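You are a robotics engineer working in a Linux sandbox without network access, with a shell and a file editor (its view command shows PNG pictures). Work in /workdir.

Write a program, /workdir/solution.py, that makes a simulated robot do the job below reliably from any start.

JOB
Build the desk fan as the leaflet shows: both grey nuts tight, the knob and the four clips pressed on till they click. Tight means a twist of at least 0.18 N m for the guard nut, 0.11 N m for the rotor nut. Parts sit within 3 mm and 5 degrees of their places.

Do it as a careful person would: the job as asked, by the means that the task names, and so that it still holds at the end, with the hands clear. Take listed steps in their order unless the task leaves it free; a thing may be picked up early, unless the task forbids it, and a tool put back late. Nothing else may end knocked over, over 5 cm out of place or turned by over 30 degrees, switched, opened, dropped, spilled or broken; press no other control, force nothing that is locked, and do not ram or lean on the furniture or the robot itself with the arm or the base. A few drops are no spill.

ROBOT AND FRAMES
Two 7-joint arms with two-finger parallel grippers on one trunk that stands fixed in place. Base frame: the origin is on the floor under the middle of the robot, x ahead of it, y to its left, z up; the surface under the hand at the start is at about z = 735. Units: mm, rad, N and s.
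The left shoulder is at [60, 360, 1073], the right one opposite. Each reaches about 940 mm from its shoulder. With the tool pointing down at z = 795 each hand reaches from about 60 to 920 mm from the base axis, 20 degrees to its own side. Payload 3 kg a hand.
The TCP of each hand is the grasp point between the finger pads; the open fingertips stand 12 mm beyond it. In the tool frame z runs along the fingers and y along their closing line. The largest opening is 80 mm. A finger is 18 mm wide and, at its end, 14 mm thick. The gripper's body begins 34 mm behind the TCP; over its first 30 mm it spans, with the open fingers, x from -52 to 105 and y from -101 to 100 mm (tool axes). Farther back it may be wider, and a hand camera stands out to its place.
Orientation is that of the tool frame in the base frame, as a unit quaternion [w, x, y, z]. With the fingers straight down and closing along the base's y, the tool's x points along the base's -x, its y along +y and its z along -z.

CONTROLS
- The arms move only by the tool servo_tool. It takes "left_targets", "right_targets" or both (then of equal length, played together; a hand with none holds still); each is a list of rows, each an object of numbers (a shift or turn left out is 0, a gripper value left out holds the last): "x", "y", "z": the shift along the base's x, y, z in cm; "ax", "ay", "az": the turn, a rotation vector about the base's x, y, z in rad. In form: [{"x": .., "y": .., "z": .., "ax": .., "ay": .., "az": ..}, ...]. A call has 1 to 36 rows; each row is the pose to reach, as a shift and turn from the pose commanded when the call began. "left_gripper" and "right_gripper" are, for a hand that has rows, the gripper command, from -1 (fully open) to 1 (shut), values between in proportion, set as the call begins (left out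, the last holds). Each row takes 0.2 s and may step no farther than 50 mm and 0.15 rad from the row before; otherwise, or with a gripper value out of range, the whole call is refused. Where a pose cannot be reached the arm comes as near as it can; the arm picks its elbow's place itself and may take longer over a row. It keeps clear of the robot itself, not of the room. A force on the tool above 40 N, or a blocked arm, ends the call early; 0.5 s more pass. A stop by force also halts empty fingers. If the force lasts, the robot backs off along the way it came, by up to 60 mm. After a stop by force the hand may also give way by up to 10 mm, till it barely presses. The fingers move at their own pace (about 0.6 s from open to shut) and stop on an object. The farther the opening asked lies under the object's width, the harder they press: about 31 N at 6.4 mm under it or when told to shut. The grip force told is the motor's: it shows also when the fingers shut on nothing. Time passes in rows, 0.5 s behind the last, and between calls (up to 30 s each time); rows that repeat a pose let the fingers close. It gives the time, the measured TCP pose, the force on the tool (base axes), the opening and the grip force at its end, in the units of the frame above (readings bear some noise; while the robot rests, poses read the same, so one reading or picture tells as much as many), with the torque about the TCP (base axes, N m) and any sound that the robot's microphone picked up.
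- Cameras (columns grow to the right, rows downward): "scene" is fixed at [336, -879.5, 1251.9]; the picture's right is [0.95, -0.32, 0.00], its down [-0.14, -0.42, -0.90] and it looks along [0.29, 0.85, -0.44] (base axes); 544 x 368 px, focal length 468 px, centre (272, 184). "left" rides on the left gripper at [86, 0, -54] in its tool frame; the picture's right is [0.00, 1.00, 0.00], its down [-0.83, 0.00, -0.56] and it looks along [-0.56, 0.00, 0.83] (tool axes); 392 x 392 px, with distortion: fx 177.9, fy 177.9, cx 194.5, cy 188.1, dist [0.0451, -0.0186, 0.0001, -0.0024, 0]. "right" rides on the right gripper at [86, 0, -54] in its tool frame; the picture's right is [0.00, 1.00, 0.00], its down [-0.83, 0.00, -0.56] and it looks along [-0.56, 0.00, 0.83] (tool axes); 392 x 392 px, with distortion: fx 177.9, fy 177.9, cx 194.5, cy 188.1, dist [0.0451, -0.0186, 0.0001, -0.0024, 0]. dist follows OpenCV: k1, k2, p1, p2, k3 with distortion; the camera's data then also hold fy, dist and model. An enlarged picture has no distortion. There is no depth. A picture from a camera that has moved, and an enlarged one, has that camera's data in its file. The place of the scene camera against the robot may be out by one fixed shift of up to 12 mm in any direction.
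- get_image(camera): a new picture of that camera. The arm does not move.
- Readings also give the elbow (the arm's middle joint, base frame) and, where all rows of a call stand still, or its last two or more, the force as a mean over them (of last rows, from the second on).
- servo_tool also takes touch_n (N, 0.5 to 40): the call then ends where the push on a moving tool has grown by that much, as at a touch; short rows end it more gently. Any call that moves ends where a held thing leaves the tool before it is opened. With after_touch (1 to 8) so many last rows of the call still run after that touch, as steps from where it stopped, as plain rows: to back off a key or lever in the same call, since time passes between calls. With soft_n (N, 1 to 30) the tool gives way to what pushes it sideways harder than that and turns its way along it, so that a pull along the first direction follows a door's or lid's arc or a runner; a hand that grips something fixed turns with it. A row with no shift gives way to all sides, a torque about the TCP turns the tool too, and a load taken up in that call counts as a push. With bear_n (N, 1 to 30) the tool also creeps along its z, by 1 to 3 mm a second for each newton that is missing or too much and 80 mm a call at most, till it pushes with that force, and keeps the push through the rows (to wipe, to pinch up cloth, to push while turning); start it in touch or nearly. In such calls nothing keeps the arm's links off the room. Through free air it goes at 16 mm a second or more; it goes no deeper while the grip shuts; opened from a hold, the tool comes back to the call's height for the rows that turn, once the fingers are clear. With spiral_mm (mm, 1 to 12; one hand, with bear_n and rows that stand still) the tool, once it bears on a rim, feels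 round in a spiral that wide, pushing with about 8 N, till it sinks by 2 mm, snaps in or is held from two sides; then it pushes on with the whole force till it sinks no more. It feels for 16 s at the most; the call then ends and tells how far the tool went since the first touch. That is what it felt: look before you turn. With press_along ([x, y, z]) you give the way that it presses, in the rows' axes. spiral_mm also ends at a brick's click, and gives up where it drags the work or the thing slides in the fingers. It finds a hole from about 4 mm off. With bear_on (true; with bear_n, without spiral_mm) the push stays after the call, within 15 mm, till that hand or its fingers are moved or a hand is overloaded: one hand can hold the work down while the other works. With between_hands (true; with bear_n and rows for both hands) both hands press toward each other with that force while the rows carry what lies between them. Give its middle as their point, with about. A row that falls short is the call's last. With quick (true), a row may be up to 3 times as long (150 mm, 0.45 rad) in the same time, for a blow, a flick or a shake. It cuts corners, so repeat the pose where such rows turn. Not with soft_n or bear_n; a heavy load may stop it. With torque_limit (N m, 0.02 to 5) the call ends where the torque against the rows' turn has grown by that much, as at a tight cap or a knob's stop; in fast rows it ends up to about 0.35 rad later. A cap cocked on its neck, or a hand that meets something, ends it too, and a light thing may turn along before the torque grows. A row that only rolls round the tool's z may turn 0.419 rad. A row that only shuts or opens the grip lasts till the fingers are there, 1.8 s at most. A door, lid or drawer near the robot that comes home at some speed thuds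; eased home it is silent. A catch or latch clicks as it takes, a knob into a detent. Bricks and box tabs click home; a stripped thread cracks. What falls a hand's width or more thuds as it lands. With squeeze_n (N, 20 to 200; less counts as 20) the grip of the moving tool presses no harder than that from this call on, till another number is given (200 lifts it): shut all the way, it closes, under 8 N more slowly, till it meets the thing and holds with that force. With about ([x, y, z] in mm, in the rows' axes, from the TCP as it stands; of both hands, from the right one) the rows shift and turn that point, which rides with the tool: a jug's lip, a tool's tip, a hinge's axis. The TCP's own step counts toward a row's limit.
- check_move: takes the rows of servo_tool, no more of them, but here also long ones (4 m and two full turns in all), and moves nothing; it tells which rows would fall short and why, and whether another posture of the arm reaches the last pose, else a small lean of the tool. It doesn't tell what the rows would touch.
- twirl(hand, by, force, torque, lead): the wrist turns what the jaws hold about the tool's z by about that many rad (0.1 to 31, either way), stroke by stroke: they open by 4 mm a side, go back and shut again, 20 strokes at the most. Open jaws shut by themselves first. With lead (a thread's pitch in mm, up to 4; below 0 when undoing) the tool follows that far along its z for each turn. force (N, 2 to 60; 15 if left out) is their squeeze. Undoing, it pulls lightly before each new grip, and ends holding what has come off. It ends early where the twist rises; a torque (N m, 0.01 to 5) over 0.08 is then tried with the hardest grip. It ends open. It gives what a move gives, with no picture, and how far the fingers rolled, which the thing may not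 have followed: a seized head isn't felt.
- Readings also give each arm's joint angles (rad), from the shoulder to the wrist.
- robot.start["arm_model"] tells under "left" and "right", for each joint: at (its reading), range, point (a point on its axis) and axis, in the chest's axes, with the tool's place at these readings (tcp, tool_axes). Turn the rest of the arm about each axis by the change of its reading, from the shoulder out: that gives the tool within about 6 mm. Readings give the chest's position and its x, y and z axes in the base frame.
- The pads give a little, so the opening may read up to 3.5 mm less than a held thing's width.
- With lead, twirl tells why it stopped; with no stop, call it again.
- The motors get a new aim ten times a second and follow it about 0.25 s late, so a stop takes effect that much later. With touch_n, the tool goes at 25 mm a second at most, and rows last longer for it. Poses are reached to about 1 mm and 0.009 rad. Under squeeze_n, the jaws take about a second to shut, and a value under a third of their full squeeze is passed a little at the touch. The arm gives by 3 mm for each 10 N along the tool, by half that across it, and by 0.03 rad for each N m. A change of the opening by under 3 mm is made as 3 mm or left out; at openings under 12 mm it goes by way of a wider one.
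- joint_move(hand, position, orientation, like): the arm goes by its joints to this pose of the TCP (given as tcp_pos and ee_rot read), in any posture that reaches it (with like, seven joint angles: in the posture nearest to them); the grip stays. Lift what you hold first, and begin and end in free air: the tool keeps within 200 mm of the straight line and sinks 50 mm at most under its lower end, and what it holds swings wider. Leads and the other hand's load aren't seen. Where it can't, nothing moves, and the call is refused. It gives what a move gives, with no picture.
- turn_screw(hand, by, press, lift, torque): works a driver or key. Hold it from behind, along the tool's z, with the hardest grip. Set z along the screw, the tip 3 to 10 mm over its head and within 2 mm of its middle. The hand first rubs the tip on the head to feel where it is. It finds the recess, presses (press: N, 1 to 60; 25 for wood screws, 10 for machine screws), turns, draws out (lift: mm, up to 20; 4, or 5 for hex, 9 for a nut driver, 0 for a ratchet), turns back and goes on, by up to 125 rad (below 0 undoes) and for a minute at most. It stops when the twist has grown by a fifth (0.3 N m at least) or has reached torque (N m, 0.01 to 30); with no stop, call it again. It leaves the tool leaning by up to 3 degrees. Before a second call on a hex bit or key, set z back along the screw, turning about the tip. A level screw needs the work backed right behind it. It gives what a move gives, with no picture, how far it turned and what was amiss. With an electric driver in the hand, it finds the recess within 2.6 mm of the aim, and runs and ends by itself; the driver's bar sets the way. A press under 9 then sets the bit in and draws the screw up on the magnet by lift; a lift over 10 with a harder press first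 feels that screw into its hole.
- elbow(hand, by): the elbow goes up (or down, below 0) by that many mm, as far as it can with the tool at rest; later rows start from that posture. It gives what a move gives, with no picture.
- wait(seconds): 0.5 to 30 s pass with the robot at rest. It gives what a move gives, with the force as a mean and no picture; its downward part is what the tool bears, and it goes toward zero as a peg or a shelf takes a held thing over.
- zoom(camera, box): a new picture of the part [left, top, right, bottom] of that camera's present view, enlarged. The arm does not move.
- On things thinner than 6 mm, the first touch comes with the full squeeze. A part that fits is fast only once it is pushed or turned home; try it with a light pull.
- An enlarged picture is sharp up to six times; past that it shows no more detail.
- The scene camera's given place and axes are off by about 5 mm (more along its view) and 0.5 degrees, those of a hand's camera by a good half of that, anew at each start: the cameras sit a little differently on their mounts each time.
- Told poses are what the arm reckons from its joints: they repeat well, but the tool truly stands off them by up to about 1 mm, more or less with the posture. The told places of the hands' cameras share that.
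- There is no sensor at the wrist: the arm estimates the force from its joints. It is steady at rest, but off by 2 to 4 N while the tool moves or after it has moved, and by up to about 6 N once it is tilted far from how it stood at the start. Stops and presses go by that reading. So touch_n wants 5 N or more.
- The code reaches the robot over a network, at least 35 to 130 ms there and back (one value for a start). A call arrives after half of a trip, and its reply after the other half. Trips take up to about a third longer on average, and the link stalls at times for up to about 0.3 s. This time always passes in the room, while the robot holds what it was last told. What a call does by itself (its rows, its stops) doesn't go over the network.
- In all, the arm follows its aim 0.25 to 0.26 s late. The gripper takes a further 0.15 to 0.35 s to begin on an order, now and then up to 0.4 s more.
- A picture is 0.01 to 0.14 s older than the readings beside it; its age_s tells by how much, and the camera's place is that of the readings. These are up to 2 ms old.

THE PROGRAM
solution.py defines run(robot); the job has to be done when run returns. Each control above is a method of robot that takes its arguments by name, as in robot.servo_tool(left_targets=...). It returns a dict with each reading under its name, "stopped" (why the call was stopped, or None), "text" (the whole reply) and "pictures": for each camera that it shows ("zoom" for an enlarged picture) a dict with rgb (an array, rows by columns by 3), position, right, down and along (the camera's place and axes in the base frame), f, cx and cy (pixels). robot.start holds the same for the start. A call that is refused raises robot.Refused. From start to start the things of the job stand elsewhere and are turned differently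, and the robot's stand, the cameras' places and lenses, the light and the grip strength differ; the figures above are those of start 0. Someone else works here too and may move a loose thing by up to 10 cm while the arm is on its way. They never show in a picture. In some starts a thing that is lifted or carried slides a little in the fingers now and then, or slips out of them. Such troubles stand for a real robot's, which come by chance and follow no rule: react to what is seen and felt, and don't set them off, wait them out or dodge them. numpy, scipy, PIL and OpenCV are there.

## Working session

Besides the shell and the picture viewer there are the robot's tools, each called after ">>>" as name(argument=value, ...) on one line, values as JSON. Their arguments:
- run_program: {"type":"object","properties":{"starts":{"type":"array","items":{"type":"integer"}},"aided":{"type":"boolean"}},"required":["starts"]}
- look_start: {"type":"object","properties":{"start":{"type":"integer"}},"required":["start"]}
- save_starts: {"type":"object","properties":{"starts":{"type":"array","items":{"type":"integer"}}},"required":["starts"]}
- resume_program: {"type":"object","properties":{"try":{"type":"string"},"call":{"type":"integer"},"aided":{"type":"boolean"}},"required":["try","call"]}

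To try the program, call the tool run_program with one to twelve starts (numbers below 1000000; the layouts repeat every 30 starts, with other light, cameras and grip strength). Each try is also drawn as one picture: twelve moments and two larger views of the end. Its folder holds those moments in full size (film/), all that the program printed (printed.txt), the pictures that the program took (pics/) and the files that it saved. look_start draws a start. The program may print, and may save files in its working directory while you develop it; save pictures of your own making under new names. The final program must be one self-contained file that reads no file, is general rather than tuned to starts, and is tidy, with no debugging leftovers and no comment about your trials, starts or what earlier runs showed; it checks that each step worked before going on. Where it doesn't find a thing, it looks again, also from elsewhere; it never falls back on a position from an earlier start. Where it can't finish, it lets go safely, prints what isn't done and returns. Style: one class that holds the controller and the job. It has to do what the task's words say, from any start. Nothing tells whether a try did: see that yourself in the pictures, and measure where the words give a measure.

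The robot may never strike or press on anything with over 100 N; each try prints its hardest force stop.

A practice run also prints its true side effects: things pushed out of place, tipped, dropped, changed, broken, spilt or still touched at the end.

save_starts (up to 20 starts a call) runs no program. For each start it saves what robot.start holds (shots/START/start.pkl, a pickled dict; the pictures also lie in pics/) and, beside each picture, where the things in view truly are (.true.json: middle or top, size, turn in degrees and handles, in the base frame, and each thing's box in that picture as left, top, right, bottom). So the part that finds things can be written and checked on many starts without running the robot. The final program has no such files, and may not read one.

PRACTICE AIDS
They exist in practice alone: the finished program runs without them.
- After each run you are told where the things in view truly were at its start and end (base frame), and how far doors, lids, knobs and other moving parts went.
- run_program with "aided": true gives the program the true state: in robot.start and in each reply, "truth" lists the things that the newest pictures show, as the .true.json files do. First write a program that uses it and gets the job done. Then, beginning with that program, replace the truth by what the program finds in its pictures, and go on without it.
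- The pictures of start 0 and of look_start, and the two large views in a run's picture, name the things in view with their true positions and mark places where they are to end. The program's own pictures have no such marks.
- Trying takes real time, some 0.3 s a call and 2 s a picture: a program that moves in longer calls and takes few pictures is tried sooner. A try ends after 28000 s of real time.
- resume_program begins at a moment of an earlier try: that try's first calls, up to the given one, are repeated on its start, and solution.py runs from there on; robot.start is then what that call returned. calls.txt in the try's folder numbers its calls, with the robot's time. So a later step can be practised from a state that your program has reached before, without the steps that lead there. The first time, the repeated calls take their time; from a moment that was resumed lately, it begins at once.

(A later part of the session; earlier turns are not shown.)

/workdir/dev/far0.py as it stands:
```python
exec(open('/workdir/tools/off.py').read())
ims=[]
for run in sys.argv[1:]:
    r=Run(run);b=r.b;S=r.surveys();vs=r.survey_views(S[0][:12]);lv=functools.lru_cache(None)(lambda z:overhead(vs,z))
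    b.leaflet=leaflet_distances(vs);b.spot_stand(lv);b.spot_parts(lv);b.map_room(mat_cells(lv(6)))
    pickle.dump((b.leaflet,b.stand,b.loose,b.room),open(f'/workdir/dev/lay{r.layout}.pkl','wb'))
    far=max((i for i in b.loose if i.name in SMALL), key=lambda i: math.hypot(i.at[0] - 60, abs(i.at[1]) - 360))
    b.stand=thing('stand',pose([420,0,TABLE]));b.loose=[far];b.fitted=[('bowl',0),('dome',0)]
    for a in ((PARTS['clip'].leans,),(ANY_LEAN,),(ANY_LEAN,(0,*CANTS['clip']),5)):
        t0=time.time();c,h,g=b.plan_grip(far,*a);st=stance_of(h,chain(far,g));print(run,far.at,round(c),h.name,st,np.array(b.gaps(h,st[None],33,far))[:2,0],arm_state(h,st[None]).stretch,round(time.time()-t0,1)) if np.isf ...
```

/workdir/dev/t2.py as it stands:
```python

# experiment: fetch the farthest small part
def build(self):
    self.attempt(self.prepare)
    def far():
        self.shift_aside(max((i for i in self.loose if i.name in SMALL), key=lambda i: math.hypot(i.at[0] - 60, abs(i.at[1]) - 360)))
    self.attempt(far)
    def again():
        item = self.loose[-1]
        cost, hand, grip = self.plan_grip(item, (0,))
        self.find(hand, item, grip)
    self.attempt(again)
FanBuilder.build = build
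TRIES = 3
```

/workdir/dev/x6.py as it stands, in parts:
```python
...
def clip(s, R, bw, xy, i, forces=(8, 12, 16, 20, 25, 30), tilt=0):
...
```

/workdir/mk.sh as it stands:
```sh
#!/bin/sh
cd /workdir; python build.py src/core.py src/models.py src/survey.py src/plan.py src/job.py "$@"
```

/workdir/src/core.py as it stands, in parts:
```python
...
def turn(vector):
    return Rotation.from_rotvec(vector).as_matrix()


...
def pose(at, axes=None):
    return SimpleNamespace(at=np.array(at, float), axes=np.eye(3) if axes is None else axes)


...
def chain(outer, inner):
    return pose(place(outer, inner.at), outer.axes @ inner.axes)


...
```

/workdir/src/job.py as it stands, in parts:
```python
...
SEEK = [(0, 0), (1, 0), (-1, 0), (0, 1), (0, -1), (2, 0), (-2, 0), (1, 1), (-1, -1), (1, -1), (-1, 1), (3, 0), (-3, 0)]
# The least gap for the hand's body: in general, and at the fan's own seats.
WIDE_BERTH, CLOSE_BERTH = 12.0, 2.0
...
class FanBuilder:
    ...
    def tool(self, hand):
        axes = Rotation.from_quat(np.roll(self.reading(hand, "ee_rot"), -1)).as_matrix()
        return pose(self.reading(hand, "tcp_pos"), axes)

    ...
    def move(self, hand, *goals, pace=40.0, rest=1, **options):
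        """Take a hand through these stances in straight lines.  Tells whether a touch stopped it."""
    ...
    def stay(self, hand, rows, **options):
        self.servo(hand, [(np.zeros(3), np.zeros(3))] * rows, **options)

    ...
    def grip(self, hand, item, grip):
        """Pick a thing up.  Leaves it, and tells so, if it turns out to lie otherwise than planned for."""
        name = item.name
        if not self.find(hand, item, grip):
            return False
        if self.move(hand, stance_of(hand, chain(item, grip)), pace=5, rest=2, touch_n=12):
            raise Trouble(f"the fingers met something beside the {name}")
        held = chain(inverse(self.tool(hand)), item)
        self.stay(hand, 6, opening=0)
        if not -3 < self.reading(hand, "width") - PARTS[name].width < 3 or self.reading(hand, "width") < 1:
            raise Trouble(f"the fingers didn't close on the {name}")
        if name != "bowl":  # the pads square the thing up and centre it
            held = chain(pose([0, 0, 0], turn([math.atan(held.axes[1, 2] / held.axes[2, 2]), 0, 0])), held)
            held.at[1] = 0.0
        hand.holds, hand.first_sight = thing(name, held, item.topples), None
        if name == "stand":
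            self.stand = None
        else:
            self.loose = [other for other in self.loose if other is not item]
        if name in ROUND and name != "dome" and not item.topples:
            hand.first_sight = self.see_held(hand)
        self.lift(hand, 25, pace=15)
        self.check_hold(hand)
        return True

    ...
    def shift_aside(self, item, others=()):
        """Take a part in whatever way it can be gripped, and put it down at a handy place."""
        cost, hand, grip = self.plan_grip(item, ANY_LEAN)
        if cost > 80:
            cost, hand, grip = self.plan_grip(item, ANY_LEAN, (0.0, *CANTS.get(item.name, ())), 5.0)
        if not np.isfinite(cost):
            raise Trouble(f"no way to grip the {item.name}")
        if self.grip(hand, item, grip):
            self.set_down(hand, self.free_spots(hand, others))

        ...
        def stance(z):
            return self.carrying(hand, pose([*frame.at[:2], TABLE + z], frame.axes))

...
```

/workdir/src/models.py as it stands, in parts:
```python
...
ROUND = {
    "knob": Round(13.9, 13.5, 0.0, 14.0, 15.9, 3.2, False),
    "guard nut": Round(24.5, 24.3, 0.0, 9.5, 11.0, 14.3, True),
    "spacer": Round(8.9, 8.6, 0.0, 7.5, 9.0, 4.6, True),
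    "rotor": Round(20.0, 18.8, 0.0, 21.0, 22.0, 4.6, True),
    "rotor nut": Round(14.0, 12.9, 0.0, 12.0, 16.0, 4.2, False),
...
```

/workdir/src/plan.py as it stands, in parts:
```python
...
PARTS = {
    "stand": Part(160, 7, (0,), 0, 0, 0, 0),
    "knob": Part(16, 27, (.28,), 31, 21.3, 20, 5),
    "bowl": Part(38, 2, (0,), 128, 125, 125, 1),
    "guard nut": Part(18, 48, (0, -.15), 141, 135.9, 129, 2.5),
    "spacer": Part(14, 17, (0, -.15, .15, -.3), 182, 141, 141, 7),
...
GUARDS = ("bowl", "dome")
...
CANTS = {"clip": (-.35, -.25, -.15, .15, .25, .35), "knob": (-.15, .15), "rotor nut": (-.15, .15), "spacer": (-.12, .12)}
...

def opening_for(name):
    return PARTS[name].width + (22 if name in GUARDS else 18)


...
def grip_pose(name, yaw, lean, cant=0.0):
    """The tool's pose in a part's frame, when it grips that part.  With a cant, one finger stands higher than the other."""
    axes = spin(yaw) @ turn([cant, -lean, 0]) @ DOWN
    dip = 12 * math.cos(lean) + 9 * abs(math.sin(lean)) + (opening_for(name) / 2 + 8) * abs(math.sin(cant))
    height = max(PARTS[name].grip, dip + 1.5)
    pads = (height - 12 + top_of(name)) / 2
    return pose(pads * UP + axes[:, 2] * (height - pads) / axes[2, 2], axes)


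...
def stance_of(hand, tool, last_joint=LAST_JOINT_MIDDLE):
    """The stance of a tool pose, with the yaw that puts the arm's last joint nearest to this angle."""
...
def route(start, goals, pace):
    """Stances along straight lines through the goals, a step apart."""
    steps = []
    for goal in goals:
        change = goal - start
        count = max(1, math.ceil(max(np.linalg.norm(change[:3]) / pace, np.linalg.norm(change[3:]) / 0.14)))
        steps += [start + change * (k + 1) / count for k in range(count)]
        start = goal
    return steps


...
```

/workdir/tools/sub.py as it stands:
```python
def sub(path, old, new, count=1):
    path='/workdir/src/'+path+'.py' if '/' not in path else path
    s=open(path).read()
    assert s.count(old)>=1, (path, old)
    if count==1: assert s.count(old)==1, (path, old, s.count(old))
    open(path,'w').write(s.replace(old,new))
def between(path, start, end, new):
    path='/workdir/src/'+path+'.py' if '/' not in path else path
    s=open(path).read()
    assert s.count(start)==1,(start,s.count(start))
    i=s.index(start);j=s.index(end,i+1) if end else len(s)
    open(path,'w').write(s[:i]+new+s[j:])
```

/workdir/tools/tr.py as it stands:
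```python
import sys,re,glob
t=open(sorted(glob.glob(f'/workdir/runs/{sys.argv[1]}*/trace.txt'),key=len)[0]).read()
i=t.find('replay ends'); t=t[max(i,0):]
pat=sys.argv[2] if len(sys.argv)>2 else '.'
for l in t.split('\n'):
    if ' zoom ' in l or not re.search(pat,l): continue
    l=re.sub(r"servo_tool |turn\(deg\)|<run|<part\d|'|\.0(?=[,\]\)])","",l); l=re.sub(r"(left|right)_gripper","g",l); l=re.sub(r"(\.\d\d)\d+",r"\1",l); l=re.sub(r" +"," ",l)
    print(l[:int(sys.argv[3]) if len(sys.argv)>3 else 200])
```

```bash
cd /workdir && python tools/tr.py 035_start7 "grip|find|TRUE|PRINT|SURVEY|HELD|let_go|SEEN" 230 | head -40; python tools/tr.py 035_start16 "grip|find|TRUE|PRINT|HELD|let_go|SEEN" 200 | head -20
```

```text
c1 t=2.0 l n=5 {g: 0.0} finger_views<calibrate<prepare | [507, 184.3, 1074.6] F [0.2, -0.1, -0.1] M [0, 0.01, 0] w 40.0 0.1 | 
c4 t=4.6 l n=5 {g: -1.0} finger_views<calibrate<prepare | [507, 184.3, 1074.6] F [0.2, -0.1, -0.2] M [0.02, 0.02, 0] w 80.0 0.1 | 
c8 t=10.2 r n=5 {g: 0.0} finger_views<calibrate<prepare | [553.7, -293.8, 1054.9] F [0, 0.4, 0.9] M [-0.12, 0.06, 0.13] w 40.0 0.1 | 
c11 t=12.4 r n=5 {g: -1.0} finger_views<calibrate<prepare | [553.7, -293.8, 1054.9] F [-0.1, 0.5, 0.9] M [-0.13, 0.05, 0.14] w 80.0 0.1 | 
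c15 t=18.7 l n=13 {g: -1.0} travel<survey_views<survey | [399.9, 200.2, 1060] F [1.2, 1, -0.1] M [-0.21, 0.13, 0.03] w 80.0 0.0 | 
c18 t=21.1 l n=8 {g: -1.0} travel<survey_views<survey | [581.1, 200.4, 1060] F [1.9, -0.5, 1.3] M [-0.04, 0.18, 0.03] w 80.0 0.1 | 
c21 t=23.6 l n=8 {g: -1.0} travel<survey_views<survey | [759.6, 200.1, 1059.6] F [0.4, -1.3, 0] M [0.13, 0.14, -0.09] w 80.0 0.0 | 
c25 t=30.8 r n=13 {g: -1.0} travel<survey_views<survey | [399.5, -199.6, 1060.1] F [-1.4, 0.7, 0.9] M [-0.23, -0.22, -0.01] w 80.0 0.0 | 
c28 t=33.2 r n=8 {g: -1.0} travel<survey_views<survey | [581, -200.3, 1059.1] F [-0.5, -0.6, 0.6] M [-0.11, -0.02, 0.05] w 80.0 0.0 | 
c31 t=35.6 r n=8 {g: -1.0} travel<survey_views<survey | [759.7, -200, 1060.9] F [-0.2, -2.4, -0.5] M [-0.02, -0.12, -0.03] w 80.0 0.0 | 
SURVEY [(stand, 657, -5), (bowl, 542, 200), (dome, 522, -262), (rotor, 770, 305), (guard nut, 715, -185), (knob, 567, -115), (spacer, 715, 147), (rotor nut, 675, -302), (clip, 697, -255), (clip, 702, -357), (clip, 685, -115), (cli
c34 t=50.3 r n=7 {g: 0.17} travel<find<grip | [801, -257.8, 981.1] F [-0.7, 0.3, 0] M [-0.16, -0.05, 0.1] w 32.5 0.1 | 
c36 t=54.7 r n=18 travel<find<grip | [892.7, -263.3, 789.6] F [-1.5, -1, 0.3] M [-0.09, -0.27, 0.16] w 32.5 0.1 | 
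 fit003 measure<find at [ 895.41 -258.79 735. ] moved [-0.97 0.34 -0. ] [-0. 0. 0.] support 1.00
 fit004 measure<find at [ 895.41 -258.85 735.03] moved [-0.97 0.28 0.03] [-0. 0. 0.] support 0.72
c38 t=57.2 r n=9 {touch_n: 12} grip<shift_aside<far | [891.5, -262.8, 760.2] F [-1, -1, 0.5] M [-0.03, -0.25, 0.24] w 32.5 0.0 | 
c39 t=59.6 r n=6 {g: 1.0} grip<shift_aside<far | [891.5, -262.8, 760.3] F [-1.6, 0.1, 0.5] M [-0.03, -0.36, 0.07] w 0.0 30.2 | 
PRINT Setback at 60 s: the fingers didnt close on the clip.
c40 t=61.4 r n=4 {g: 0.6} let_go<<module><_run_code | [891.5, -262.8, 760.3] F [-1.6, 0.2, 0.6] M [-0.05, -0.39, 0.07] w 15.9 0.2 | 
c41 t=62.8 r n=4 lift<let_go<<module> | [891.8, -262.6, 800.5] F [-3.9, -1.1, 0.2] M [-0.09, -0.44, -0.02] w 15.9 0.0 | 
c43 t=70.7 l n=13 {g: -1.0} travel<survey_views<survey | [400.5, 199.8, 1060.3] F [0.1, 1.6, -0.2] M [-0.14, 0.19, -0.09] w 80.0 0.0 | 
 TRUE guard clip [ 934 -184 746] yaw 153 tilt 90
c46 t=73.1 l n=8 {g: -1.0} travel<survey_views<survey | [580.5, 200.9, 1059.5] F [-0.2, 0.7, 1.1] M [0.01, 0.06, 0.08] w 80.0 0.2 | 
c49 t=75.5 l n=8 {g: -1.0} travel<survey_views<survey | [759, 199.8, 1060.3] F [1.8, 1.6, -1.2] M [-0.26, 0.24, -0.05] w 80.0 0.0 | 
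c53 t=83.7 r n=13 {g: -1.0} travel<survey_views<survey | [400.1, -199.7, 1060] F [-2.2, 0.1, -0.5] M [-0.18, -0.14, -0.12] w 80.0 0.2 | 
c57 t=87.9 r n=8 {g: -1.0} travel<survey_views<survey | [579.9, -200.3, 1059.9] F [-0.4, -0.7, -0.2] M [-0.23, -0.17, -0.06] w 80.0 0.0 | 
c60 t=90.3 r n=8 {g: -1.0} travel<survey_views<survey | [759.9, -199.4, 1060] F [-0.4, -0.5, -0.1] M [-0.02, 0.08, 0.06] w 80.0 0.0 | 
c64 t=106.0 l n=17 {g: -1.0} travel<survey_views<survey | [360.3, 59.9, 1060.3] F [0.7, 0.4, -0.2] M [-0.03, 0.07, 0.01] w 80.0 0.1 | 
c67 t=109.0 l n=11 {g: -1.0} travel<survey_views<survey | [519.6, 330.3, 1059.1] F [0.7, 0.5, 0] M [-0.18, 0.13, 0.01] w 80.0 0.2 | 
c70 t=112.2 l n=12 {g: -1.0} travel<survey_views<survey | [660.1, 39.1, 1060] F [1.6, 2.1, 0.9] M [-0.27, 0.14, 0.1] w 80.0 0.1 | 
c73 t=115.2 l n=11 {g: -1.0} travel<survey_views<survey | [780.2, 331.4, 1060.6] F [0.8, -0.7, 0.6] M [0.09, 0.21, -0.09] w 80.0 0.0 | 
c77 t=123.0 r n=17 {g: -1.0} travel<survey_views<survey | [360, -60.2, 1060.3] F [-0.3, -1.4, 0.3] M [-0.05, -0.13, -0.05] w 80.0 0.1 | 
c80 t=126.0 r n=11 {g: -1.0} travel<survey_views<survey | [519.5, -331, 1059.7] F [0.3, 0.2, 0.2] M [-0.17, 0.02, 0] w 80.0 0.0 | 
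c83 t=129.3 r n=12 {g: -1.0} travel<survey_views<survey | [660.2, -39.1, 1060.5] F [0, -0.8, -0.1] M [-0.23, -0.08, -0.01] w 80.0 0.0 | 
c86 t=132.3 r n=11 {g: -1.0} travel<survey_views<survey | [780, -330.7, 1059.6] F [-0.7, -0.4, 0.3] M [-0.12, -0.06, -0.01] w 80.0 0.1 | 
SURVEY [(stand, 657, -5), (bowl, 542, 200), (dome, 522, -262), (rotor, 770, 305), (guard nut, 715, -185), (knob, 567, -112), (spacer, 715, 147), (rotor nut, 675, -305), (clip, 697, -255), (clip, 702, -360), (clip, 682, -115), (cli
c90 t=151.6 l n=20 {g: 0.12} travel<find<grip | [770.8, 170.6, 810.7] F [1.1, 0.9, 1] M [-0.11, 0.15, -0.02] w 35.0 0.2 | 
c92 t=153.9 l n=6 travel<find<grip | [714.3, 147.6, 782.3] F [1, 1.5, -0.1] M [-0.17, 0.14, 0.01] w 35.0 0.0 | 
 fit013 measure<find at [713.88 147.64 735.06] moved [-0.28 0.45 0.06] [-0. 0. -0.] support 0.84
 fit014 measure<find at [714.1 147.48 734.93] moved [-0.06 0.29 -0.07] [ 0. 0. -0.] support 0.85
c1 t=1.8 l n=5 {g: 0.0} finger_views<calibrate<prepare | [561.4, 350.2, 1019.5] F [0, 0.1, 0] M [0.01, 0, -0.02] w 39.9 0.0 | 
c4 t=4.0 l n=5 {g: -1.0} finger_views<calibrate<prepare | [561.4, 350.2, 1019.5] F [0, 0.1, 0] M [0.02, -0.02, -0.01] w 80.0 0.0 | 
c8 t=9.7 r n=5 {g: 0.0} finger_views<calibrate<prepare | [599.2, -128.2, 1047.2] F [0.7, 0.2, -0.3] M [-0.06, -0.02, 0.05] w 39.9 0.0 | 
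c11 t=11.8 r n=5 {g: -1.0} finger_views<calibrate<prepare | [599.2, -128.2, 1047.2] F [0.6, 0.2, -0.3] M [-0.04, -0.03, 0.07] w 80.0 0.0 | 
c15 t=18.9 l n=13 {g: -1.0} travel<survey_views<survey | [399.5, 200.1, 1060.5] F [-0.1, 1.5, -1.1] M [-0.21, -0.03, -0.09] w 80.0 0.1 | 
c18 t=21.9 l n=8 {g: -1.0} travel<survey_views<survey | [579.3, 199.9, 1060.2] F [1.3, 0.5, -1.4] M [-0.06, 0.24, 0.02] w 80.0 0.2 | 
c21 t=24.2 l n=8 {g: -1.0} travel<survey_views<survey | [760.5, 200.6, 1059.9] F [-0.6, 0.3, 0.3] M [-0.04, 0.21, -0.06] w 80.0 0.0 | 
c25 t=31.4 r n=13 {g: -1.0} travel<survey_views<survey | [399.3, -199.8, 1060.7] F [1.3, 0.4, -1] M [-0.15, 0.03, -0.13] w 80.0 0.0 | 
c28 t=33.7 r n=8 {g: -1.0} travel<survey_views<survey | [580.4, -200.9, 1059.4] F [0.5, 0.2, -1.1] M [-0.04, 0.05, 0.1] w 80.0 0.1 | 
c31 t=35.9 r n=8 {g: -1.0} travel<survey_views<survey | [760.6, -199.8, 1059.9] F [-0.5, 1.7, -1.5] M [-0.18, 0.16, 0] w 80.0 0.1 | 
c34 t=51.4 r n=12 {g: 0.17} travel<find<grip | [875.8, -237.8, 857] F [1.1, 0.3, -0.9] M [-0.15, 0.27, 0.11] w 32.8 0.1 | 
c36 t=53.2 r n=6 travel<find<grip | [878.2, -239.5, 790.3] F [0, -0.6, 0.4] M [0.07, 0.19, 0.08] w 32.8 0.1 | 
 fit003 measure<find at [ 881.96 -237.44 733.71] moved [ 0.74 1.04 -1.29] [-0. 0. 0.] support 1.00
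 fit004 measure<find at [ 881.27 -238.35 734.79] moved [ 0.06 0.13 -0.21] [-0. 0. -0.] support 0.96
c38 t=55.7 r n=9 {touch_n: 12} grip<shift_aside<far | [878.3, -239.5, 756.9] F [0.6, -0.2, 0.7] M [0.06, 0.12, 0.09] w 32.8 0.1 | 
c39 t=57.8 r n=6 {g: 1.0} grip<shift_aside<far | [878.7, -239.7, 757.5] F [-0.1, 0.3, 0.8] M [-0.11, 0.07, -0.02] w 15.5 23.3 | 
 TRUE guard clip [ 883 -238 744] yaw -155 tilt 2 rel [ 0.38 0.82 14.24]
 HELD clip [ 5.8 0.39 20.99] model [ 3.87 0. 21.7 ] tilt 1.4
c41 t=59.0 r n=3 lift<grip<shift_aside | [878.4, -239.6, 782] F [0.9, -0.1, 0.2] M [0.09, 0.2, -0.09] w 15.5 23.3 | 
 TRUE guard clip [ 883 -238 769] yaw -155 tilt 2 rel [ 0.2 0.4 13.88]Exception ignored on flushing sys.stdout:
BrokenPipeError: [Errno 32] Broken pipe
```

```bash
cd /workdir && python - <<'EOF'
exec(open('tools/sub.py').read())
sub('plan','''    dip = 12 * math.cos(lean) + 9 * abs(math.sin(lean)) + (opening_for(name) / 2 + 8) * abs(math.sin(cant))
    height = max(PARTS[name].grip, dip + 1.5)
''','''    dip = 12 * math.cos(lean) + 9 * abs(math.sin(lean))
    height = max(PARTS[name].grip, dip + 1.5)
    if cant:
        height = max(height, (dip - 0.3) * math.cos(cant) + (opening_for(name, True) / 2 + 7) * abs(math.sin(cant)))
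''')
sub('plan','''def opening_for(name):
    return PARTS[name].width + (22 if name in GUARDS else 18)
''','''def opening_for(name, canted=False):
    return PARTS[name].width + (22 if name in GUARDS else 10 if canted else 18)
''')
sub('job','''        if self.move(hand, stance_of(hand, chain(item, grip)), pace=5, rest=2, touch_n=12):
''','''        if abs(grip.axes[2, 1]) > 0.05:
            self.stay(hand, 3, opening=opening_for(name, canted=True))
        if self.move(hand, stance_of(hand, chain(item, grip)), pace=5, rest=2, touch_n=12):
''')
sub('job','''            held = chain(pose([0, 0, 0], turn([math.atan(held.axes[1, 2] / held.axes[2, 2]), 0, 0])), held)
''','''            askew = np.clip(math.atan(held.axes[1, 2] / held.axes[2, 2]), -0.15, 0.15)
            held = chain(pose([0, 0, 0], turn([askew, 0, 0])), held)
''')
EOF
python dev/far0.py 034_start7 033_start16; ./mk.sh dev/rec.py dev/t2.py
```

```text
034_start7 inf
034_start7 inf
034_start7 inf
033_start16 inf
033_start16 [ 880. -235.  735.] 104 right [ 878.65 -237.02  752.      0.33   -0.22    0.98] [30.75 20.53] [707.07] 0.4
033_start16 [ 880. -235.  735.] 54 right [ 877.39 -235.55  753.81    0.08   -0.37    1.37] [37.5  13.83] [687.11] 2.9
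built
```

```bash
cd /workdir && python - <<'EOF'
exec(open('tools/sub.py').read())
sub('job','''(0.0, *CANTS.get(item.name, ())), 5.0)''','''(0.0, *CANTS.get(item.name, ())), CLOSE_BERTH)''')
sub('job','''# The least gap for the hand's body: in general, and at the fan's own seats.''','''# The least gap for the hand's body: in general, and where there is no choice.''')
sub('/workdir/dev/far0.py',"CANTS['clip']),5)","CANTS['clip']),2)")
EOF
python dev/far0.py 034_start7 033_start16; ./mk.sh dev/rec.py dev/t2.py
```

```text
034_start7 inf
034_start7 inf
034_start7 [ 895.  -257.5  735. ] 113 right [ 892.18 -260.73  755.08    0.4    -0.35    1.57] [19.5   3.94] [702.17] 3.1
033_start16 inf
033_start16 [ 880. -235.  735.] 104 right [ 878.65 -237.02  752.      0.33   -0.22    0.98] [30.75 20.53] [707.07] 0.4
033_start16 [ 880. -235.  735.] 54 right [ 877.39 -235.55  753.81    0.08   -0.37    1.37] [37.5  13.83] [687.11] 3.1
built
```

>>> run_program(starts=[7,16,37], aided=true)

```text
start 7: the program ran to its end; ended at 298 s after 164 calls; force stops 3, the hardest at 86 N; side effects: none; picture: runs/036_start7/film.png
truly, at the start (base frame, mm): fan stand middle [630.0, -4.0, 826.0], turned -96.0 degrees; bowl guard middle [542.0, 200.0, 760.0], turned 33.0 degrees; shaft spacer middle [713.0, 147.0, 739.0], turned -123.0 degrees; fan rotor middle [773.0, 312.0, 746.0], turned 81.0 degrees; domed guard middle [520.0, -262.0, 758.0], turned 0.0 degrees; speed knob middle [566.0, -115.0, 743.0], turned 54.0 degrees; guard nut middle [715.0, -185.0, 741.0], turned -104.0 degrees; rotor nut middle [673.0, -305.0, 743.0], turned 52.0 degrees; guard clip middle [703.0, -360.0, 744.0], turned -21.0 degrees; guard clip middle [895.0, -259.0, 744.0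], turned 89.0 degrees; guard clip middle [682.0, -114.0, 744.0], turned 139.0 degrees; guard clip middle [696.0, -255.0, 744.0], turned -123.0 degrees; suitcase wheel middle [550.0, -399.0, 741.0], turned -90.0 degrees; suitcase wheel middle [636.0, -399.0, 741.0], turned -90.0 degrees; suitcase wheel middle [550.0, -485.0, 741.0], turned -90.0 degrees; suitcase wheel middle [636.0, -485.0, 741.0], turned -90.0 degrees
truly, at the end (base frame, mm): fan stand middle [630.0, -4.0, 826.0], turned -95.0 degrees; bowl guard middle [542.0, 200.0, 760.0], turned 33.0 degrees; shaft spacer middle [713.0, 147.0, 739.0], turned -123.0 degrees; fan rotor middle [773.0, 312.0, 746.0], turned 81.0 degrees; domed guard middle [520.0, -262.0, 758.0], turned 0.0 degrees; speed knob middle [566.0, -115.0, 743.0], turned 54.0 degrees; guard nut middle [715.0, -185.0, 741.0], turned -104.0 degrees; rotor nut middle [673.0, -305.0, 743.0], turned 52.0 degrees; guard clip middle [703.0, -360.0, 744.0], turned -21.0 degrees; guard clip middle [682.0, -114.0, 744.0], turned 139.0 degrees; guard clip middle [696.0, -255.0, 744.0], turned -123.0 degrees; desk fan leaflet middle [894.0, -15.0, 868.0], turned -92.0 degrees; suitcase wheel middle [636.0, -399.0, 741.0], turned -90.0 degrees; castor leg middle [744.0, -409.0, 741.0], turned -94.0 degrees; castor rail middle [508.0, -675.0, 756.0], turned -90.0 degrees; suitcase wheel middle [550.0, -399.0, 741.0], turned -90.0 degrees
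Setback at 59 s: the fingers met something beside the clip.
Setback at 113 s: the fingers met something beside the clip.
Setback at 172 s: the clip has slid in the fingers.
Setback at 185 s: stopped in row 8 (left hand): the force on the tool passed its limit at 86 N (the readings are from after the stop); the commanded pose is now the measured one.
Setback at 251 s: stopped in row 8 (left hand): the force on the tool passed its limit at 68 N (the readings are from after the stop); the commanded pose is now the measured one.
Setback at 298 s: stopped in row 8 (left hand): the force on the tool passed its limit at 58 N (the readings are from after the stop); the commanded pose is now the measured one.

start 16: the program ran to its end; ended at 75 s after 51 calls; force stops 0; side effects: none; picture: runs/036_start16/film.png
truly, at the start (base frame, mm): fan stand middle [623.0, 133.0, 826.0], turned -106.0 degrees; bowl guard middle [588.0, 355.0, 760.0], turned 166.0 degrees; shaft spacer middle [765.0, 37.0, 739.0], turned 24.0 degrees; fan rotor middle [848.0, 385.0, 746.0], turned -169.0 degrees; domed guard middle [544.0, -70.0, 758.0], turned 8.0 degrees; speed knob middle [488.0, 155.0, 743.0], turned -173.0 degrees; guard nut middle [722.0, -75.0, 741.0], turned -86.0 degrees; rotor nut middle [710.0, -156.0, 743.0], turned 102.0 degrees; guard clip middle [882.0, -237.0, 744.0], turned -154.0 degrees; guard clip middle [778.0, 192.0, 744.0], turned 65.0 degrees; guard clip middle [775.0, 142.0, 744.0], turned -91.0 degrees; guard clip middle [770.0, -147.0, 744.0], turned 56.0 degrees; suitcase wheel middle [636.0, -299.0, 741.0], turned -90.0 degrees; suitcase wheel middle [550.0, -299.0, 741.0], turned -90.0 degrees; castor leg middle [744.0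, -309.0, 741.0], turned -94.0 degrees; suitcase wheel middle [636.0, -385.0, 741.0], turned -90.0 degrees
truly, at the end (base frame, mm): fan stand middle [623.0, 133.0, 826.0], turned -106.0 degrees; bowl guard middle [588.0, 355.0, 760.0], turned 166.0 degrees; fan rotor middle [848.0, 385.0, 746.0], turned -169.0 degrees; domed guard middle [544.0, -70.0, 758.0], turned 8.0 degrees; speed knob middle [488.0, 155.0, 743.0], turned -173.0 degrees; guard nut middle [722.0, -75.0, 741.0], turned -86.0 degrees; rotor nut middle [710.0, -156.0, 743.0], turned 102.0 degrees; guard clip middle [646.0, -212.0, 744.0], turned -118.0 degrees; guard clip middle [778.0, 192.0, 744.0], turned 65.0 degrees; guard clip middle [775.0, 142.0, 744.0], turned -91.0 degrees; guard clip middle [770.0, -147.0, 744.0], turned 56.0 degrees; suitcase wheel middle [636.0, -299.0, 741.0], turned -90.0 degrees; suitcase wheel middle [550.0, -299.0, 741.0], turned -90.0 degrees; castor leg middle [744.0, -309.0, 741.0], turned -94.0 degrees; castor leg middle [745.0, -388.0, 741.0], turned -87.0 degrees; folded teal t-shirt middle [508.0, 670.0, 766.0], turned -89.0 degrees

start 37: the program ran to its end; ended at 76 s after 51 calls; force stops 0; side effects: none; picture: runs/036_start37/film.png
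truly, at the start (base frame, mm): fan stand middle [630.0, -4.0, 826.0], turned -96.0 degrees; bowl guard middle [542.0, 200.0, 760.0], turned 33.0 degrees; shaft spacer middle [713.0, 147.0, 739.0], turned -123.0 degrees; fan rotor middle [773.0, 312.0, 746.0], turned 81.0 degrees; domed guard middle [520.0, -262.0, 758.0], turned 0.0 degrees; speed knob middle [566.0, -115.0, 743.0], turned 54.0 degrees; guard nut middle [715.0, -185.0, 741.0], turned -104.0 degrees; rotor nut middle [673.0, -305.0, 743.0], turned 52.0 degrees; guard clip middle [703.0, -360.0, 744.0], turned -21.0 degrees; guard clip middle [895.0, -259.0, 744.0], turned 89.0 degrees; guard clip middle [682.0, -114.0, 744.0], turned 139.0 degrees; guard clip middle [696.0, -255.0, 744.0], turned -123.0 degrees; suitcase wheel middle [550.0, -399.0, 741.0], turned -90.0 degrees; suitcase wheel middle [636.0, -399.0, 741.0], turned -90.0 degrees; suitcase wheel middle [550.0, -485.0, 741.0], turned -90.0 degrees; suitcase wheel middle [636.0, -485.0, 741.0], turned -90.0 degrees
truly, at the end (base frame, mm): fan stand middle [630.0, -4.0, 826.0], turned -96.0 degrees; bowl guard middle [542.0, 200.0, 760.0], turned 33.0 degrees; shaft spacer middle [713.0, 147.0, 739.0], turned -123.0 degrees; fan rotor middle [773.0, 312.0, 746.0], turned 81.0 degrees; domed guard middle [520.0, -262.0, 758.0], turned 0.0 degrees; speed knob middle [566.0, -115.0, 743.0], turned 54.0 degrees; guard nut middle [715.0, -185.0, 741.0], turned -104.0 degrees; rotor nut middle [673.0, -305.0, 743.0], turned 52.0 degrees; guard clip middle [703.0, -360.0, 744.0], turned -21.0 degrees; guard clip middle [491.0, -84.0, 744.0], turned 6.0 degrees; guard clip middle [682.0, -114.0, 744.0], turned 139.0 degrees; guard clip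 middle [696.0, -255.0, 744.0], turned -123.0 degrees; folded teal t-shirt middle [508.0, 570.0, 766.0], turned -89.0 degrees; brush tray middle [307.0, 565.0, 744.0], turned -90.0 degrees; folded grey t-shirt middle [500.0, 562.0, 745.0], turned -91.0 degrees; suitcase wheel middle [550.0, -399.0, 741.0], turned -90.0 degrees
```

```bash
cd /workdir && python tools/tr.py 036_start7 "<grip|grip<|TRUE|PRINT|HELD|let_go|SEEN|STOP|==|again" 260 | cut -c1-230 | head -60; python tools/tr.py 036_start37 "<grip|grip<|TRUE|PRINT|HELD|let_go|SEEN|STOP|==" 200 | head -14
```

```text
==== STEP prepare t 0.0
==== STEP far t 35.6
c34 t=50.4 r n=7 {g: 0.17} travel<find<grip | [801.1, -257.6, 980.9] F [-1, 0.4, -0.5] M [-0.16, -0.14, 0.13] w 32.5 0.0 | 
c36 t=54.8 r n=18 travel<find<grip | [893.5, -262.2, 790.3] F [-1.8, -1.9, 0.5] M [-0.02, -0.33, 0.13] w 32.5 0.0 | 
c38 t=56.5 r n=3 {g: 0.37} grip<shift_aside<far | [893.4, -262.2, 790.3] F [-1.9, -1.9, 0.5] M [-0.05, -0.33, 0.12] w 24.5 0.1 | 
c39 t=59.0 r n=10 {touch_n: 12} grip<shift_aside<far | [892.1, -262.2, 758] F [-1.3, 0.3, 2.2] M [-0.08, -0.25, 0.22] w 24.5 0.0 | STOP stopped in row 9 (right hand): touch | 
PRINT Setback at 59 s: the fingers met something beside the clip.
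c40 t=60.8 r n=4 {g: -0.01} let_go<<module><_run_code | [892.9, -262.7, 760.7] F [0.2, -0.1, 3.2] M [-0.21, -0.36, 0.14] w 40.1 0.2 | 
c41 t=62.1 r n=4 lift<let_go<<module> | [892.1, -261.9, 797.7] F [-2.2, -1.7, -0.8] M [0.13, -0.4, 0.23] w 40.5 0.1 | 
c63 t=104.5 r n=7 {g: 0.17} travel<find<grip | [800.8, -257.5, 981.2] F [-0.2, 1.2, 0.9] M [-0.4, 0.1, 0.21] w 33.2 0.1 | 
c65 t=108.8 r n=18 travel<find<grip | [893.1, -262.3, 790.9] F [-2.2, -1.3, -0.9] M [0.05, -0.32, 0.19] w 33.2 0.0 | 
c67 t=110.5 r n=3 {g: 0.37} grip<shift_aside<far | [893.1, -262.3, 790.9] F [-2.2, -1.2, -0.8] M [0.03, -0.34, 0.19] w 25.2 0.0 | 
c68 t=113.0 r n=10 {touch_n: 12} grip<shift_aside<far | [892.5, -263, 758] F [-3.3, -0.2, 1.6] M [-0.07, -0.39, 0.07] w 25.2 0.1 | STOP stopped in row 9 (right hand): touch | 
PRINT Setback at 113 s: the fingers met something beside the clip.
c69 t=114.8 r n=4 {g: -0.03} let_go<<module><_run_code | [893.6, -263.2, 760.7] F [-1.1, -2.1, 4.6] M [-0.02, -0.31, 0.09] w 40.8 0.1 | 
c70 t=116.1 r n=4 lift<let_go<<module> | [892.6, -262.5, 797.8] F [-2.1, 0.4, -0.8] M [-0.16, -0.37, -0.27] w 41.2 0.0 | 
c92 t=159.3 r n=7 {g: 0.17} travel<find<grip | [800.5, -258.4, 981.2] F [-0.9, 0.1, 1.1] M [-0.3, 0.01, 0.09] w 32.6 0.0 | 
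c94 t=163.7 r n=18 travel<find<grip | [894, -262.3, 790.2] F [-1, -0.3, -0.5] M [0.11, -0.16, 0.13] w 32.6 0.1 | 
c96 t=165.5 r n=3 {g: 0.37} grip<shift_aside<far | [894, -262.4, 790.3] F [-1.1, -0.3, -0.4] M [0.07, -0.17, 0.14] w 24.6 0.1 | 
c97 t=168.1 r n=10 {touch_n: 12} grip<shift_aside<far | [892.7, -262.2, 758] F [-3.9, -1.7, 7.7] M [0.19, 0.23, 0.36] w 24.6 0.4 | 
c98 t=170.2 r n=6 {g: 1.0} grip<shift_aside<far | [893, -262.5, 757.5] F [-3.3, -1.7, 6.7] M [0.16, -0.16, 0.18] w 15.1 39.4 | 
 TRUE guard clip [ 897 -258 745] yaw 78 tilt 11 rel [ 0.97 0.77 13.82]
 HELD clip [ 6.01 -0.09 22.55] model [ 5.98 0. 22.52] tilt 7.1
c100 t=171.6 r n=3 lift<grip<shift_aside | [892.3, -261.8, 779.6] F [-0.7, -1.2, -0.4] M [0.23, -0.11, 0.13] w 14.8 39.3 | 
 TRUE guard clip [ 896 -257 767] yaw 78 tilt 13 rel [ 0.7 1.1 13.92]
 HELD clip [ 3.5 1.88 22.89] model [ 5.98 0. 22.52] tilt 0.7
PRINT Setback at 172 s: the clip has slid in the fingers.
==== STEP again t 171.6
c103 t=182.6 l n=24 {g: 0.17} travel<find<again | [678.5, -114.7, 981.5] F [-0.6, 0.1, 0.6] M [0.03, -0.08, -0.11] w 32.7 0.1 | 
 TRUE guard clip [ 379 -589 1027] yaw -10 tilt 23
c105 t=184.9 l n=9 travel<find<again | [685.2, -114.9, 827.8] F [-0.2, 0.3, 2] M [0.01, 0.08, 0.04] w 32.7 0.1 | STOP stopped in row 8 (left hand): the force on the tool passed its limit at 86 N (the readings are from after the st
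PRINT Setback at 185 s: stopped in row 8 (left hand): the force on the tool passed its limit at 86 N (the readings are from after the stop); the commanded pose is now the measured one.
c106 t=186.7 l n=4 {g: -0.21} let_go<<module><_run_code | [685.2, -114.9, 827.9] F [-0.2, 0.3, 1.3] M [-0.02, 0.08, 0.03] w 48.7 0.1 | stops so far: 1, the hardest at 86 N
c107 t=188.1 l n=4 lift<let_go<<module> | [685.5, -115, 867.9] F [0.2, -0.9, -1] M [-0.12, 0.03, 0.01] w 48.7 0.0 | stops so far: 1, the hardest at 86 N
c108 t=189.4 r n=4 lift<let_go<<module> | [380.2, -589.5, 1070.6] F [-0.7, -0.1, -1.2] M [-0.22, 0.03, -0.23] w 14.7 39.3 | stops so far: 1, the hardest at 86 N
c110 t=199.7 r n=18 travel<set_down<let_go | [485.6, -86.9, 775.1] F [-1.7, -0.8, 0.9] M [-0.05, -0.21, 0.23] w 14.5 38.9 | stops so far: 1, the hardest at 86 N
c111 t=202.0 r n=8 {touch_n: 7} set_down<let_go<<module> | [486.2, -85.5, 758.5] F [-3, -1, 0.6] M [-0.18, -0.29, 0.14] w 14.5 39.1 | STOP stopped in row 8 (right hand): touch | stops so far: 1, the hardest at 86 N
c112 t=203.8 r n=4 {g: 0.17} release<set_down<let_go | [486.2, -85.5, 758.5] F [-3, -1, 0.6] M [-0.16, -0.28, 0.14] w 32.5 0.0 | stops so far: 1, the hardest at 86 N
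 TRUE guard clip [492 -90 744] yaw 1 tilt 0
c136 t=249.1 l n=24 {g: 0.17} travel<find<again | [680.8, -114.2, 981.2] F [1.2, 0.8, 0.5] M [-0.12, 0.13, -0.06] w 33.3 0.0 | stops so far: 1, the hardest at 86 N
c138 t=251.4 l n=9 travel<find<again | [685.7, -113.4, 824.4] F [1.3, -0.5, 0.6] M [0, 0.16, -0.02] w 33.3 0.1 | STOP stopped in row 8 (left hand): the force on the tool passed its limit at 68 N (the readings are from after the st
PRINT Setback at 251 s: stopped in row 8 (left hand): the force on the tool passed its limit at 68 N (the readings are from after the stop); the commanded pose is now the measured one.
c139 t=253.2 l n=4 {g: -0.23} let_go<<module><_run_code | [686.3, -114.8, 825.7] F [1.3, 1.5, 0.2] M [-0.19, 0.23, -0.01] w 49.3 0.1 | stops so far: 2, the hardest at 86 N
c140 t=254.6 l n=4 lift<let_go<<module> | [685.8, -115.1, 865.4] F [0.9, -0.4, 0.3] M [0.13, 0.1, -0.16] w 49.3 0.0 | stops so far: 2, the hardest at 86 N
c162 t=295.3 l n=24 {g: 0.17} travel<find<again | [680.7, -112.1, 981.1] F [1.6, 0.3, -0.3] M [-0.08, 0.21, 0.04] w 33.2 0.0 | stops so far: 2, the hardest at 86 N
c164 t=297.8 l n=9 travel<find<again | [683.1, -114.6, 828.3] F [1.1, 1.7, 0.8] M [-0.26, 0.17, -0.2] w 33.2 0.0 | STOP stopped in row 8 (left hand): the force on the tool passed its limit at 58 N (the readings are from after the 
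PRINT Setback at 298 s: stopped in row 8 (left hand): the force on the tool passed its limit at 58 N (the readings are from after the stop); the commanded pose is now the measured one.
==== STEP prepare t 0.0
==== STEP far t 34.9
c34 t=49.1 r n=7 {g: 0.17} travel<find<grip | [800.2, -257.7, 981.3] F [1.2, -0.7, 1] M [0.12, 0.04, 0.17] w 32.5 0.0 | 
c36 t=53.5 r n=18 travel<find<grip | [893.7, -261.6, 790.3] F [2, -0.1, 1.9] M [0.02, 0.16, 0] w 32.5 0.2 | 
c38 t=55.0 r n=3 {g: 0.37} grip<shift_aside<far | [893.7, -261.7, 790.5] F [2, -0.1, 2] M [0.02, 0.19, 0.01] w 24.5 0.1 | 
c39 t=57.6 r n=10 {touch_n: 12} grip<shift_aside<far | [892.3, -262.3, 757.8] F [-2.1, 0, 8.8] M [-0.08, 0.09, -0.05] w 24.3 0.0 | 
c40 t=59.8 r n=6 {g: 1.0} grip<shift_aside<far | [893.4, -262.9, 759] F [1.5, -2.8, 8.3] M [0.22, 0.03, 0.03] w 14.6 43.7 | 
 TRUE guard clip [ 898 -259 745] yaw 81 tilt 6 rel [ 2.03 0.69 15.09]
 HELD clip [ 7.41 -0.68 21.95] model [ 5.71 0. 22.42] tilt 3.1
c42 t=61.1 r n=3 lift<grip<shift_aside | [892, -261.7, 779.9] F [-0.2, -1.1, -0.5] M [0.26, -0.1, -0.08] w 14.6 43.4 | 
 TRUE guard clip [ 897 -258 766] yaw 82 tilt 6 rel [ 2.18 0.2 15.07]
 HELD clip [ 7.66 0.63 21.33] model [ 5.71 0. 22.42] tilt 4.6
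c45 t=68.4 r n=8 {touch_n: 7} set_down<shift_aside<far | [486.5, -83, 758.9] F [1.2, 0.7, 1.1] M [-0.03, 0.06, 0.08] w 14.6 44.3 | STOP stopped in row 8 (right hand): touch | 
==== STEP again t 71.4
```

View /workdir/runs/036_start7/film.png

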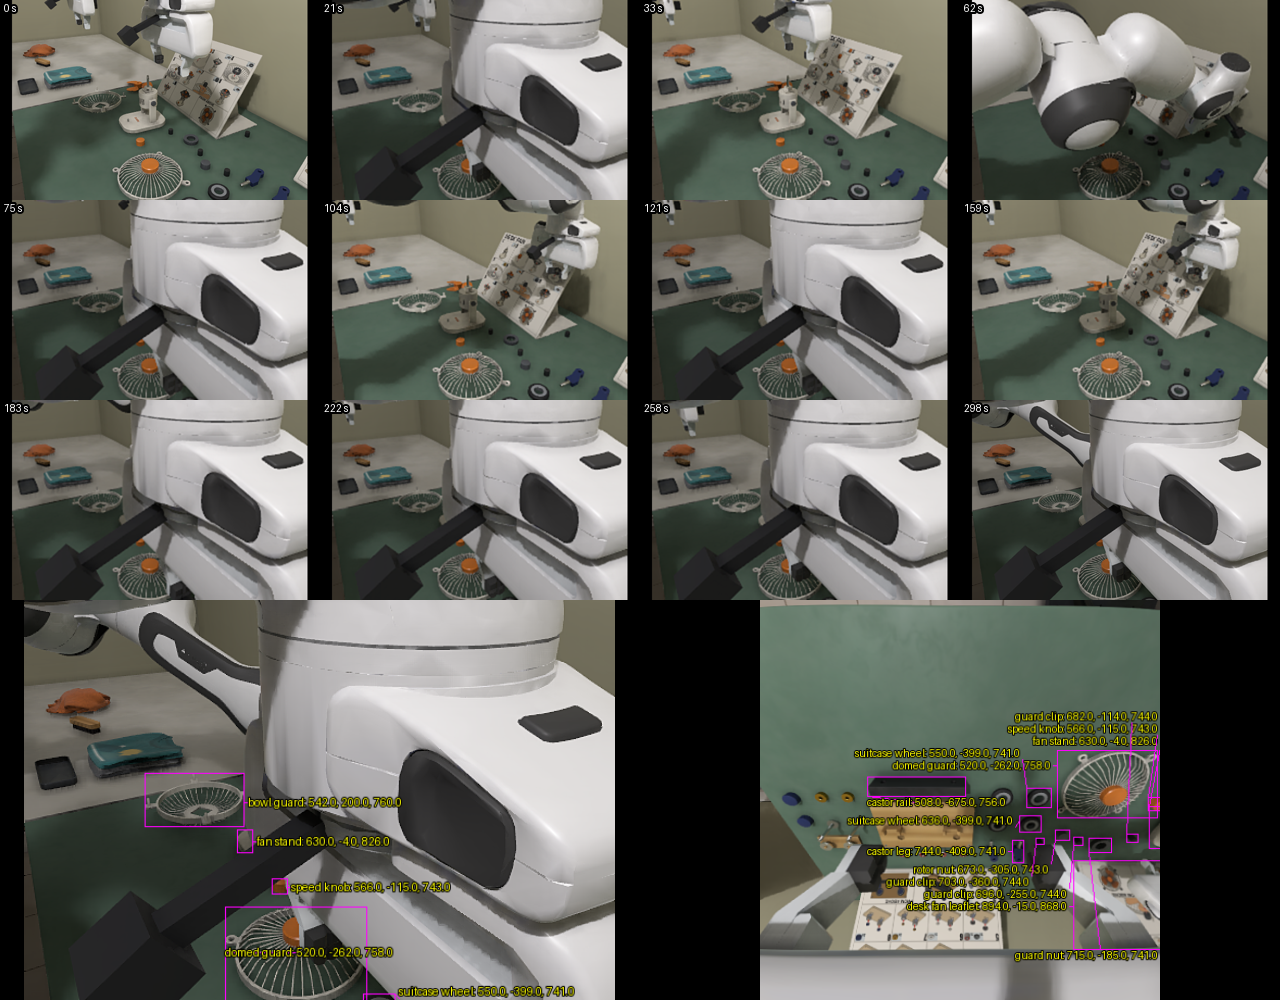

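```bash
cd /workdir && python - <<'EOF'
exec(open('tools/sub.py').read())
sub('plan','''        height = max(height, (dip - 0.3) * math.cos(cant) + (opening_for(name, True) / 2 + 7) * abs(math.sin(cant)))
''','''        height = max(height, dip * math.cos(cant) + (opening_for(name, True) / 2 + 14) * abs(math.sin(cant)) - 0.7)
''')
sub('job','''        if abs(grip.axes[2, 1]) > 0.05:
            self.stay(hand, 3, opening=opening_for(name, canted=True))
        if self.move(hand, stance_of(hand, chain(item, grip)), pace=5, rest=2, touch_n=12):
''','''        stance, canted = stance_of(hand, chain(item, grip)), abs(grip.axes[2, 1]) > 0.05
        if canted:
            self.stay(hand, 3, opening=opening_for(name, canted))
        if self.move(hand, stance, pace=5, rest=2, touch_n=12) and self.tool(hand).at[2] > stance[2] + 2:
''')
sub('job','''        if name in ROUND and name != "dome" and not item.topples:''','''        if name in ROUND and name != "dome" and not item.topples and not canted:''')
sub('plan','''    """Stances along straight lines through the goals, a step apart."""
    steps = []
    for goal in goals:
        change = goal - start
        count = max(1, math.ceil(max(np.linalg.norm(change[:3]) / pace, np.linalg.norm(change[3:]) / 0.14)))
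''','''    """Stances along straight lines through the goals, a step apart; the steps downward are short."""
    steps = []
    for goal in goals:
        change = goal - start
        count = max(1, math.ceil(max(np.linalg.norm(change[:3]) / pace, -change[2] / 24, np.linalg.norm(change[3:]) / 0.14)))
''')
EOF
python dev/far0.py 034_start7 033_start16 | grep -v inf; ./mk.sh dev/rec.py; cat tools/around.py; cat tools/tr.py
```

```text
034_start7 [ 895.  -257.5  735. ] 103 right [ 891.79 -261.16  757.06    0.4    -0.35    1.57] [19.5   5.75] [701.35] 2.6
033_start16 [ 880. -235.  735.] 104 right [ 878.65 -237.02  752.      0.33   -0.22    0.98] [30.75 20.53] [707.07] 0.3
033_start16 [ 880. -235.  735.] 54 right [ 877.   -235.63  755.8     0.08   -0.37    1.37] [37.5  13.83] [686.27] 2.4
built
"""lines before the n-th setback of a run: around.py RUN n [before] [after] [regex] [width]"""
import sys,re,subprocess
a=sys.argv+[None]*5
L=subprocess.run(['python','/workdir/tools/tr.py',a[1],'.',a[6] or '200'],capture_output=True,text=True).stdout.split('\n')
L=[l for l in L if l.startswith('PRINT') or re.search(a[5] or '.',l)]
I=[i for i,l in enumerate(L) if l.startswith('PRINT Setback')]
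for n in a[2].split(','):
    i=I[int(n)];print('\n'.join(L[max(0,i-int(a[3] or 8)):i+1+int(a[4] or 0)]));print('--')
import sys,re,glob
t=open(sorted(glob.glob(f'/workdir/runs/{sys.argv[1]}*/trace.txt'),key=len)[0]).read()
i=t.find('replay ends'); t=t[max(i,0):]
pat=sys.argv[2] if len(sys.argv)>2 else '.'
for l in t.split('\n'):
    if ' zoom ' in l or not re.search(pat,l): continue
    l=re.sub(r"servo_tool |turn\(deg\)|<run|<part\d|'|\.0(?=[,\]\)])","",l); l=re.sub(r"(left|right)_gripper","g",l); l=re.sub(r"(\.\d\d)\d+",r"\1",l); l=re.sub(r" +"," ",l)
    print(l[:int(sys.argv[3]) if len(sys.argv)>3 else 200])
```

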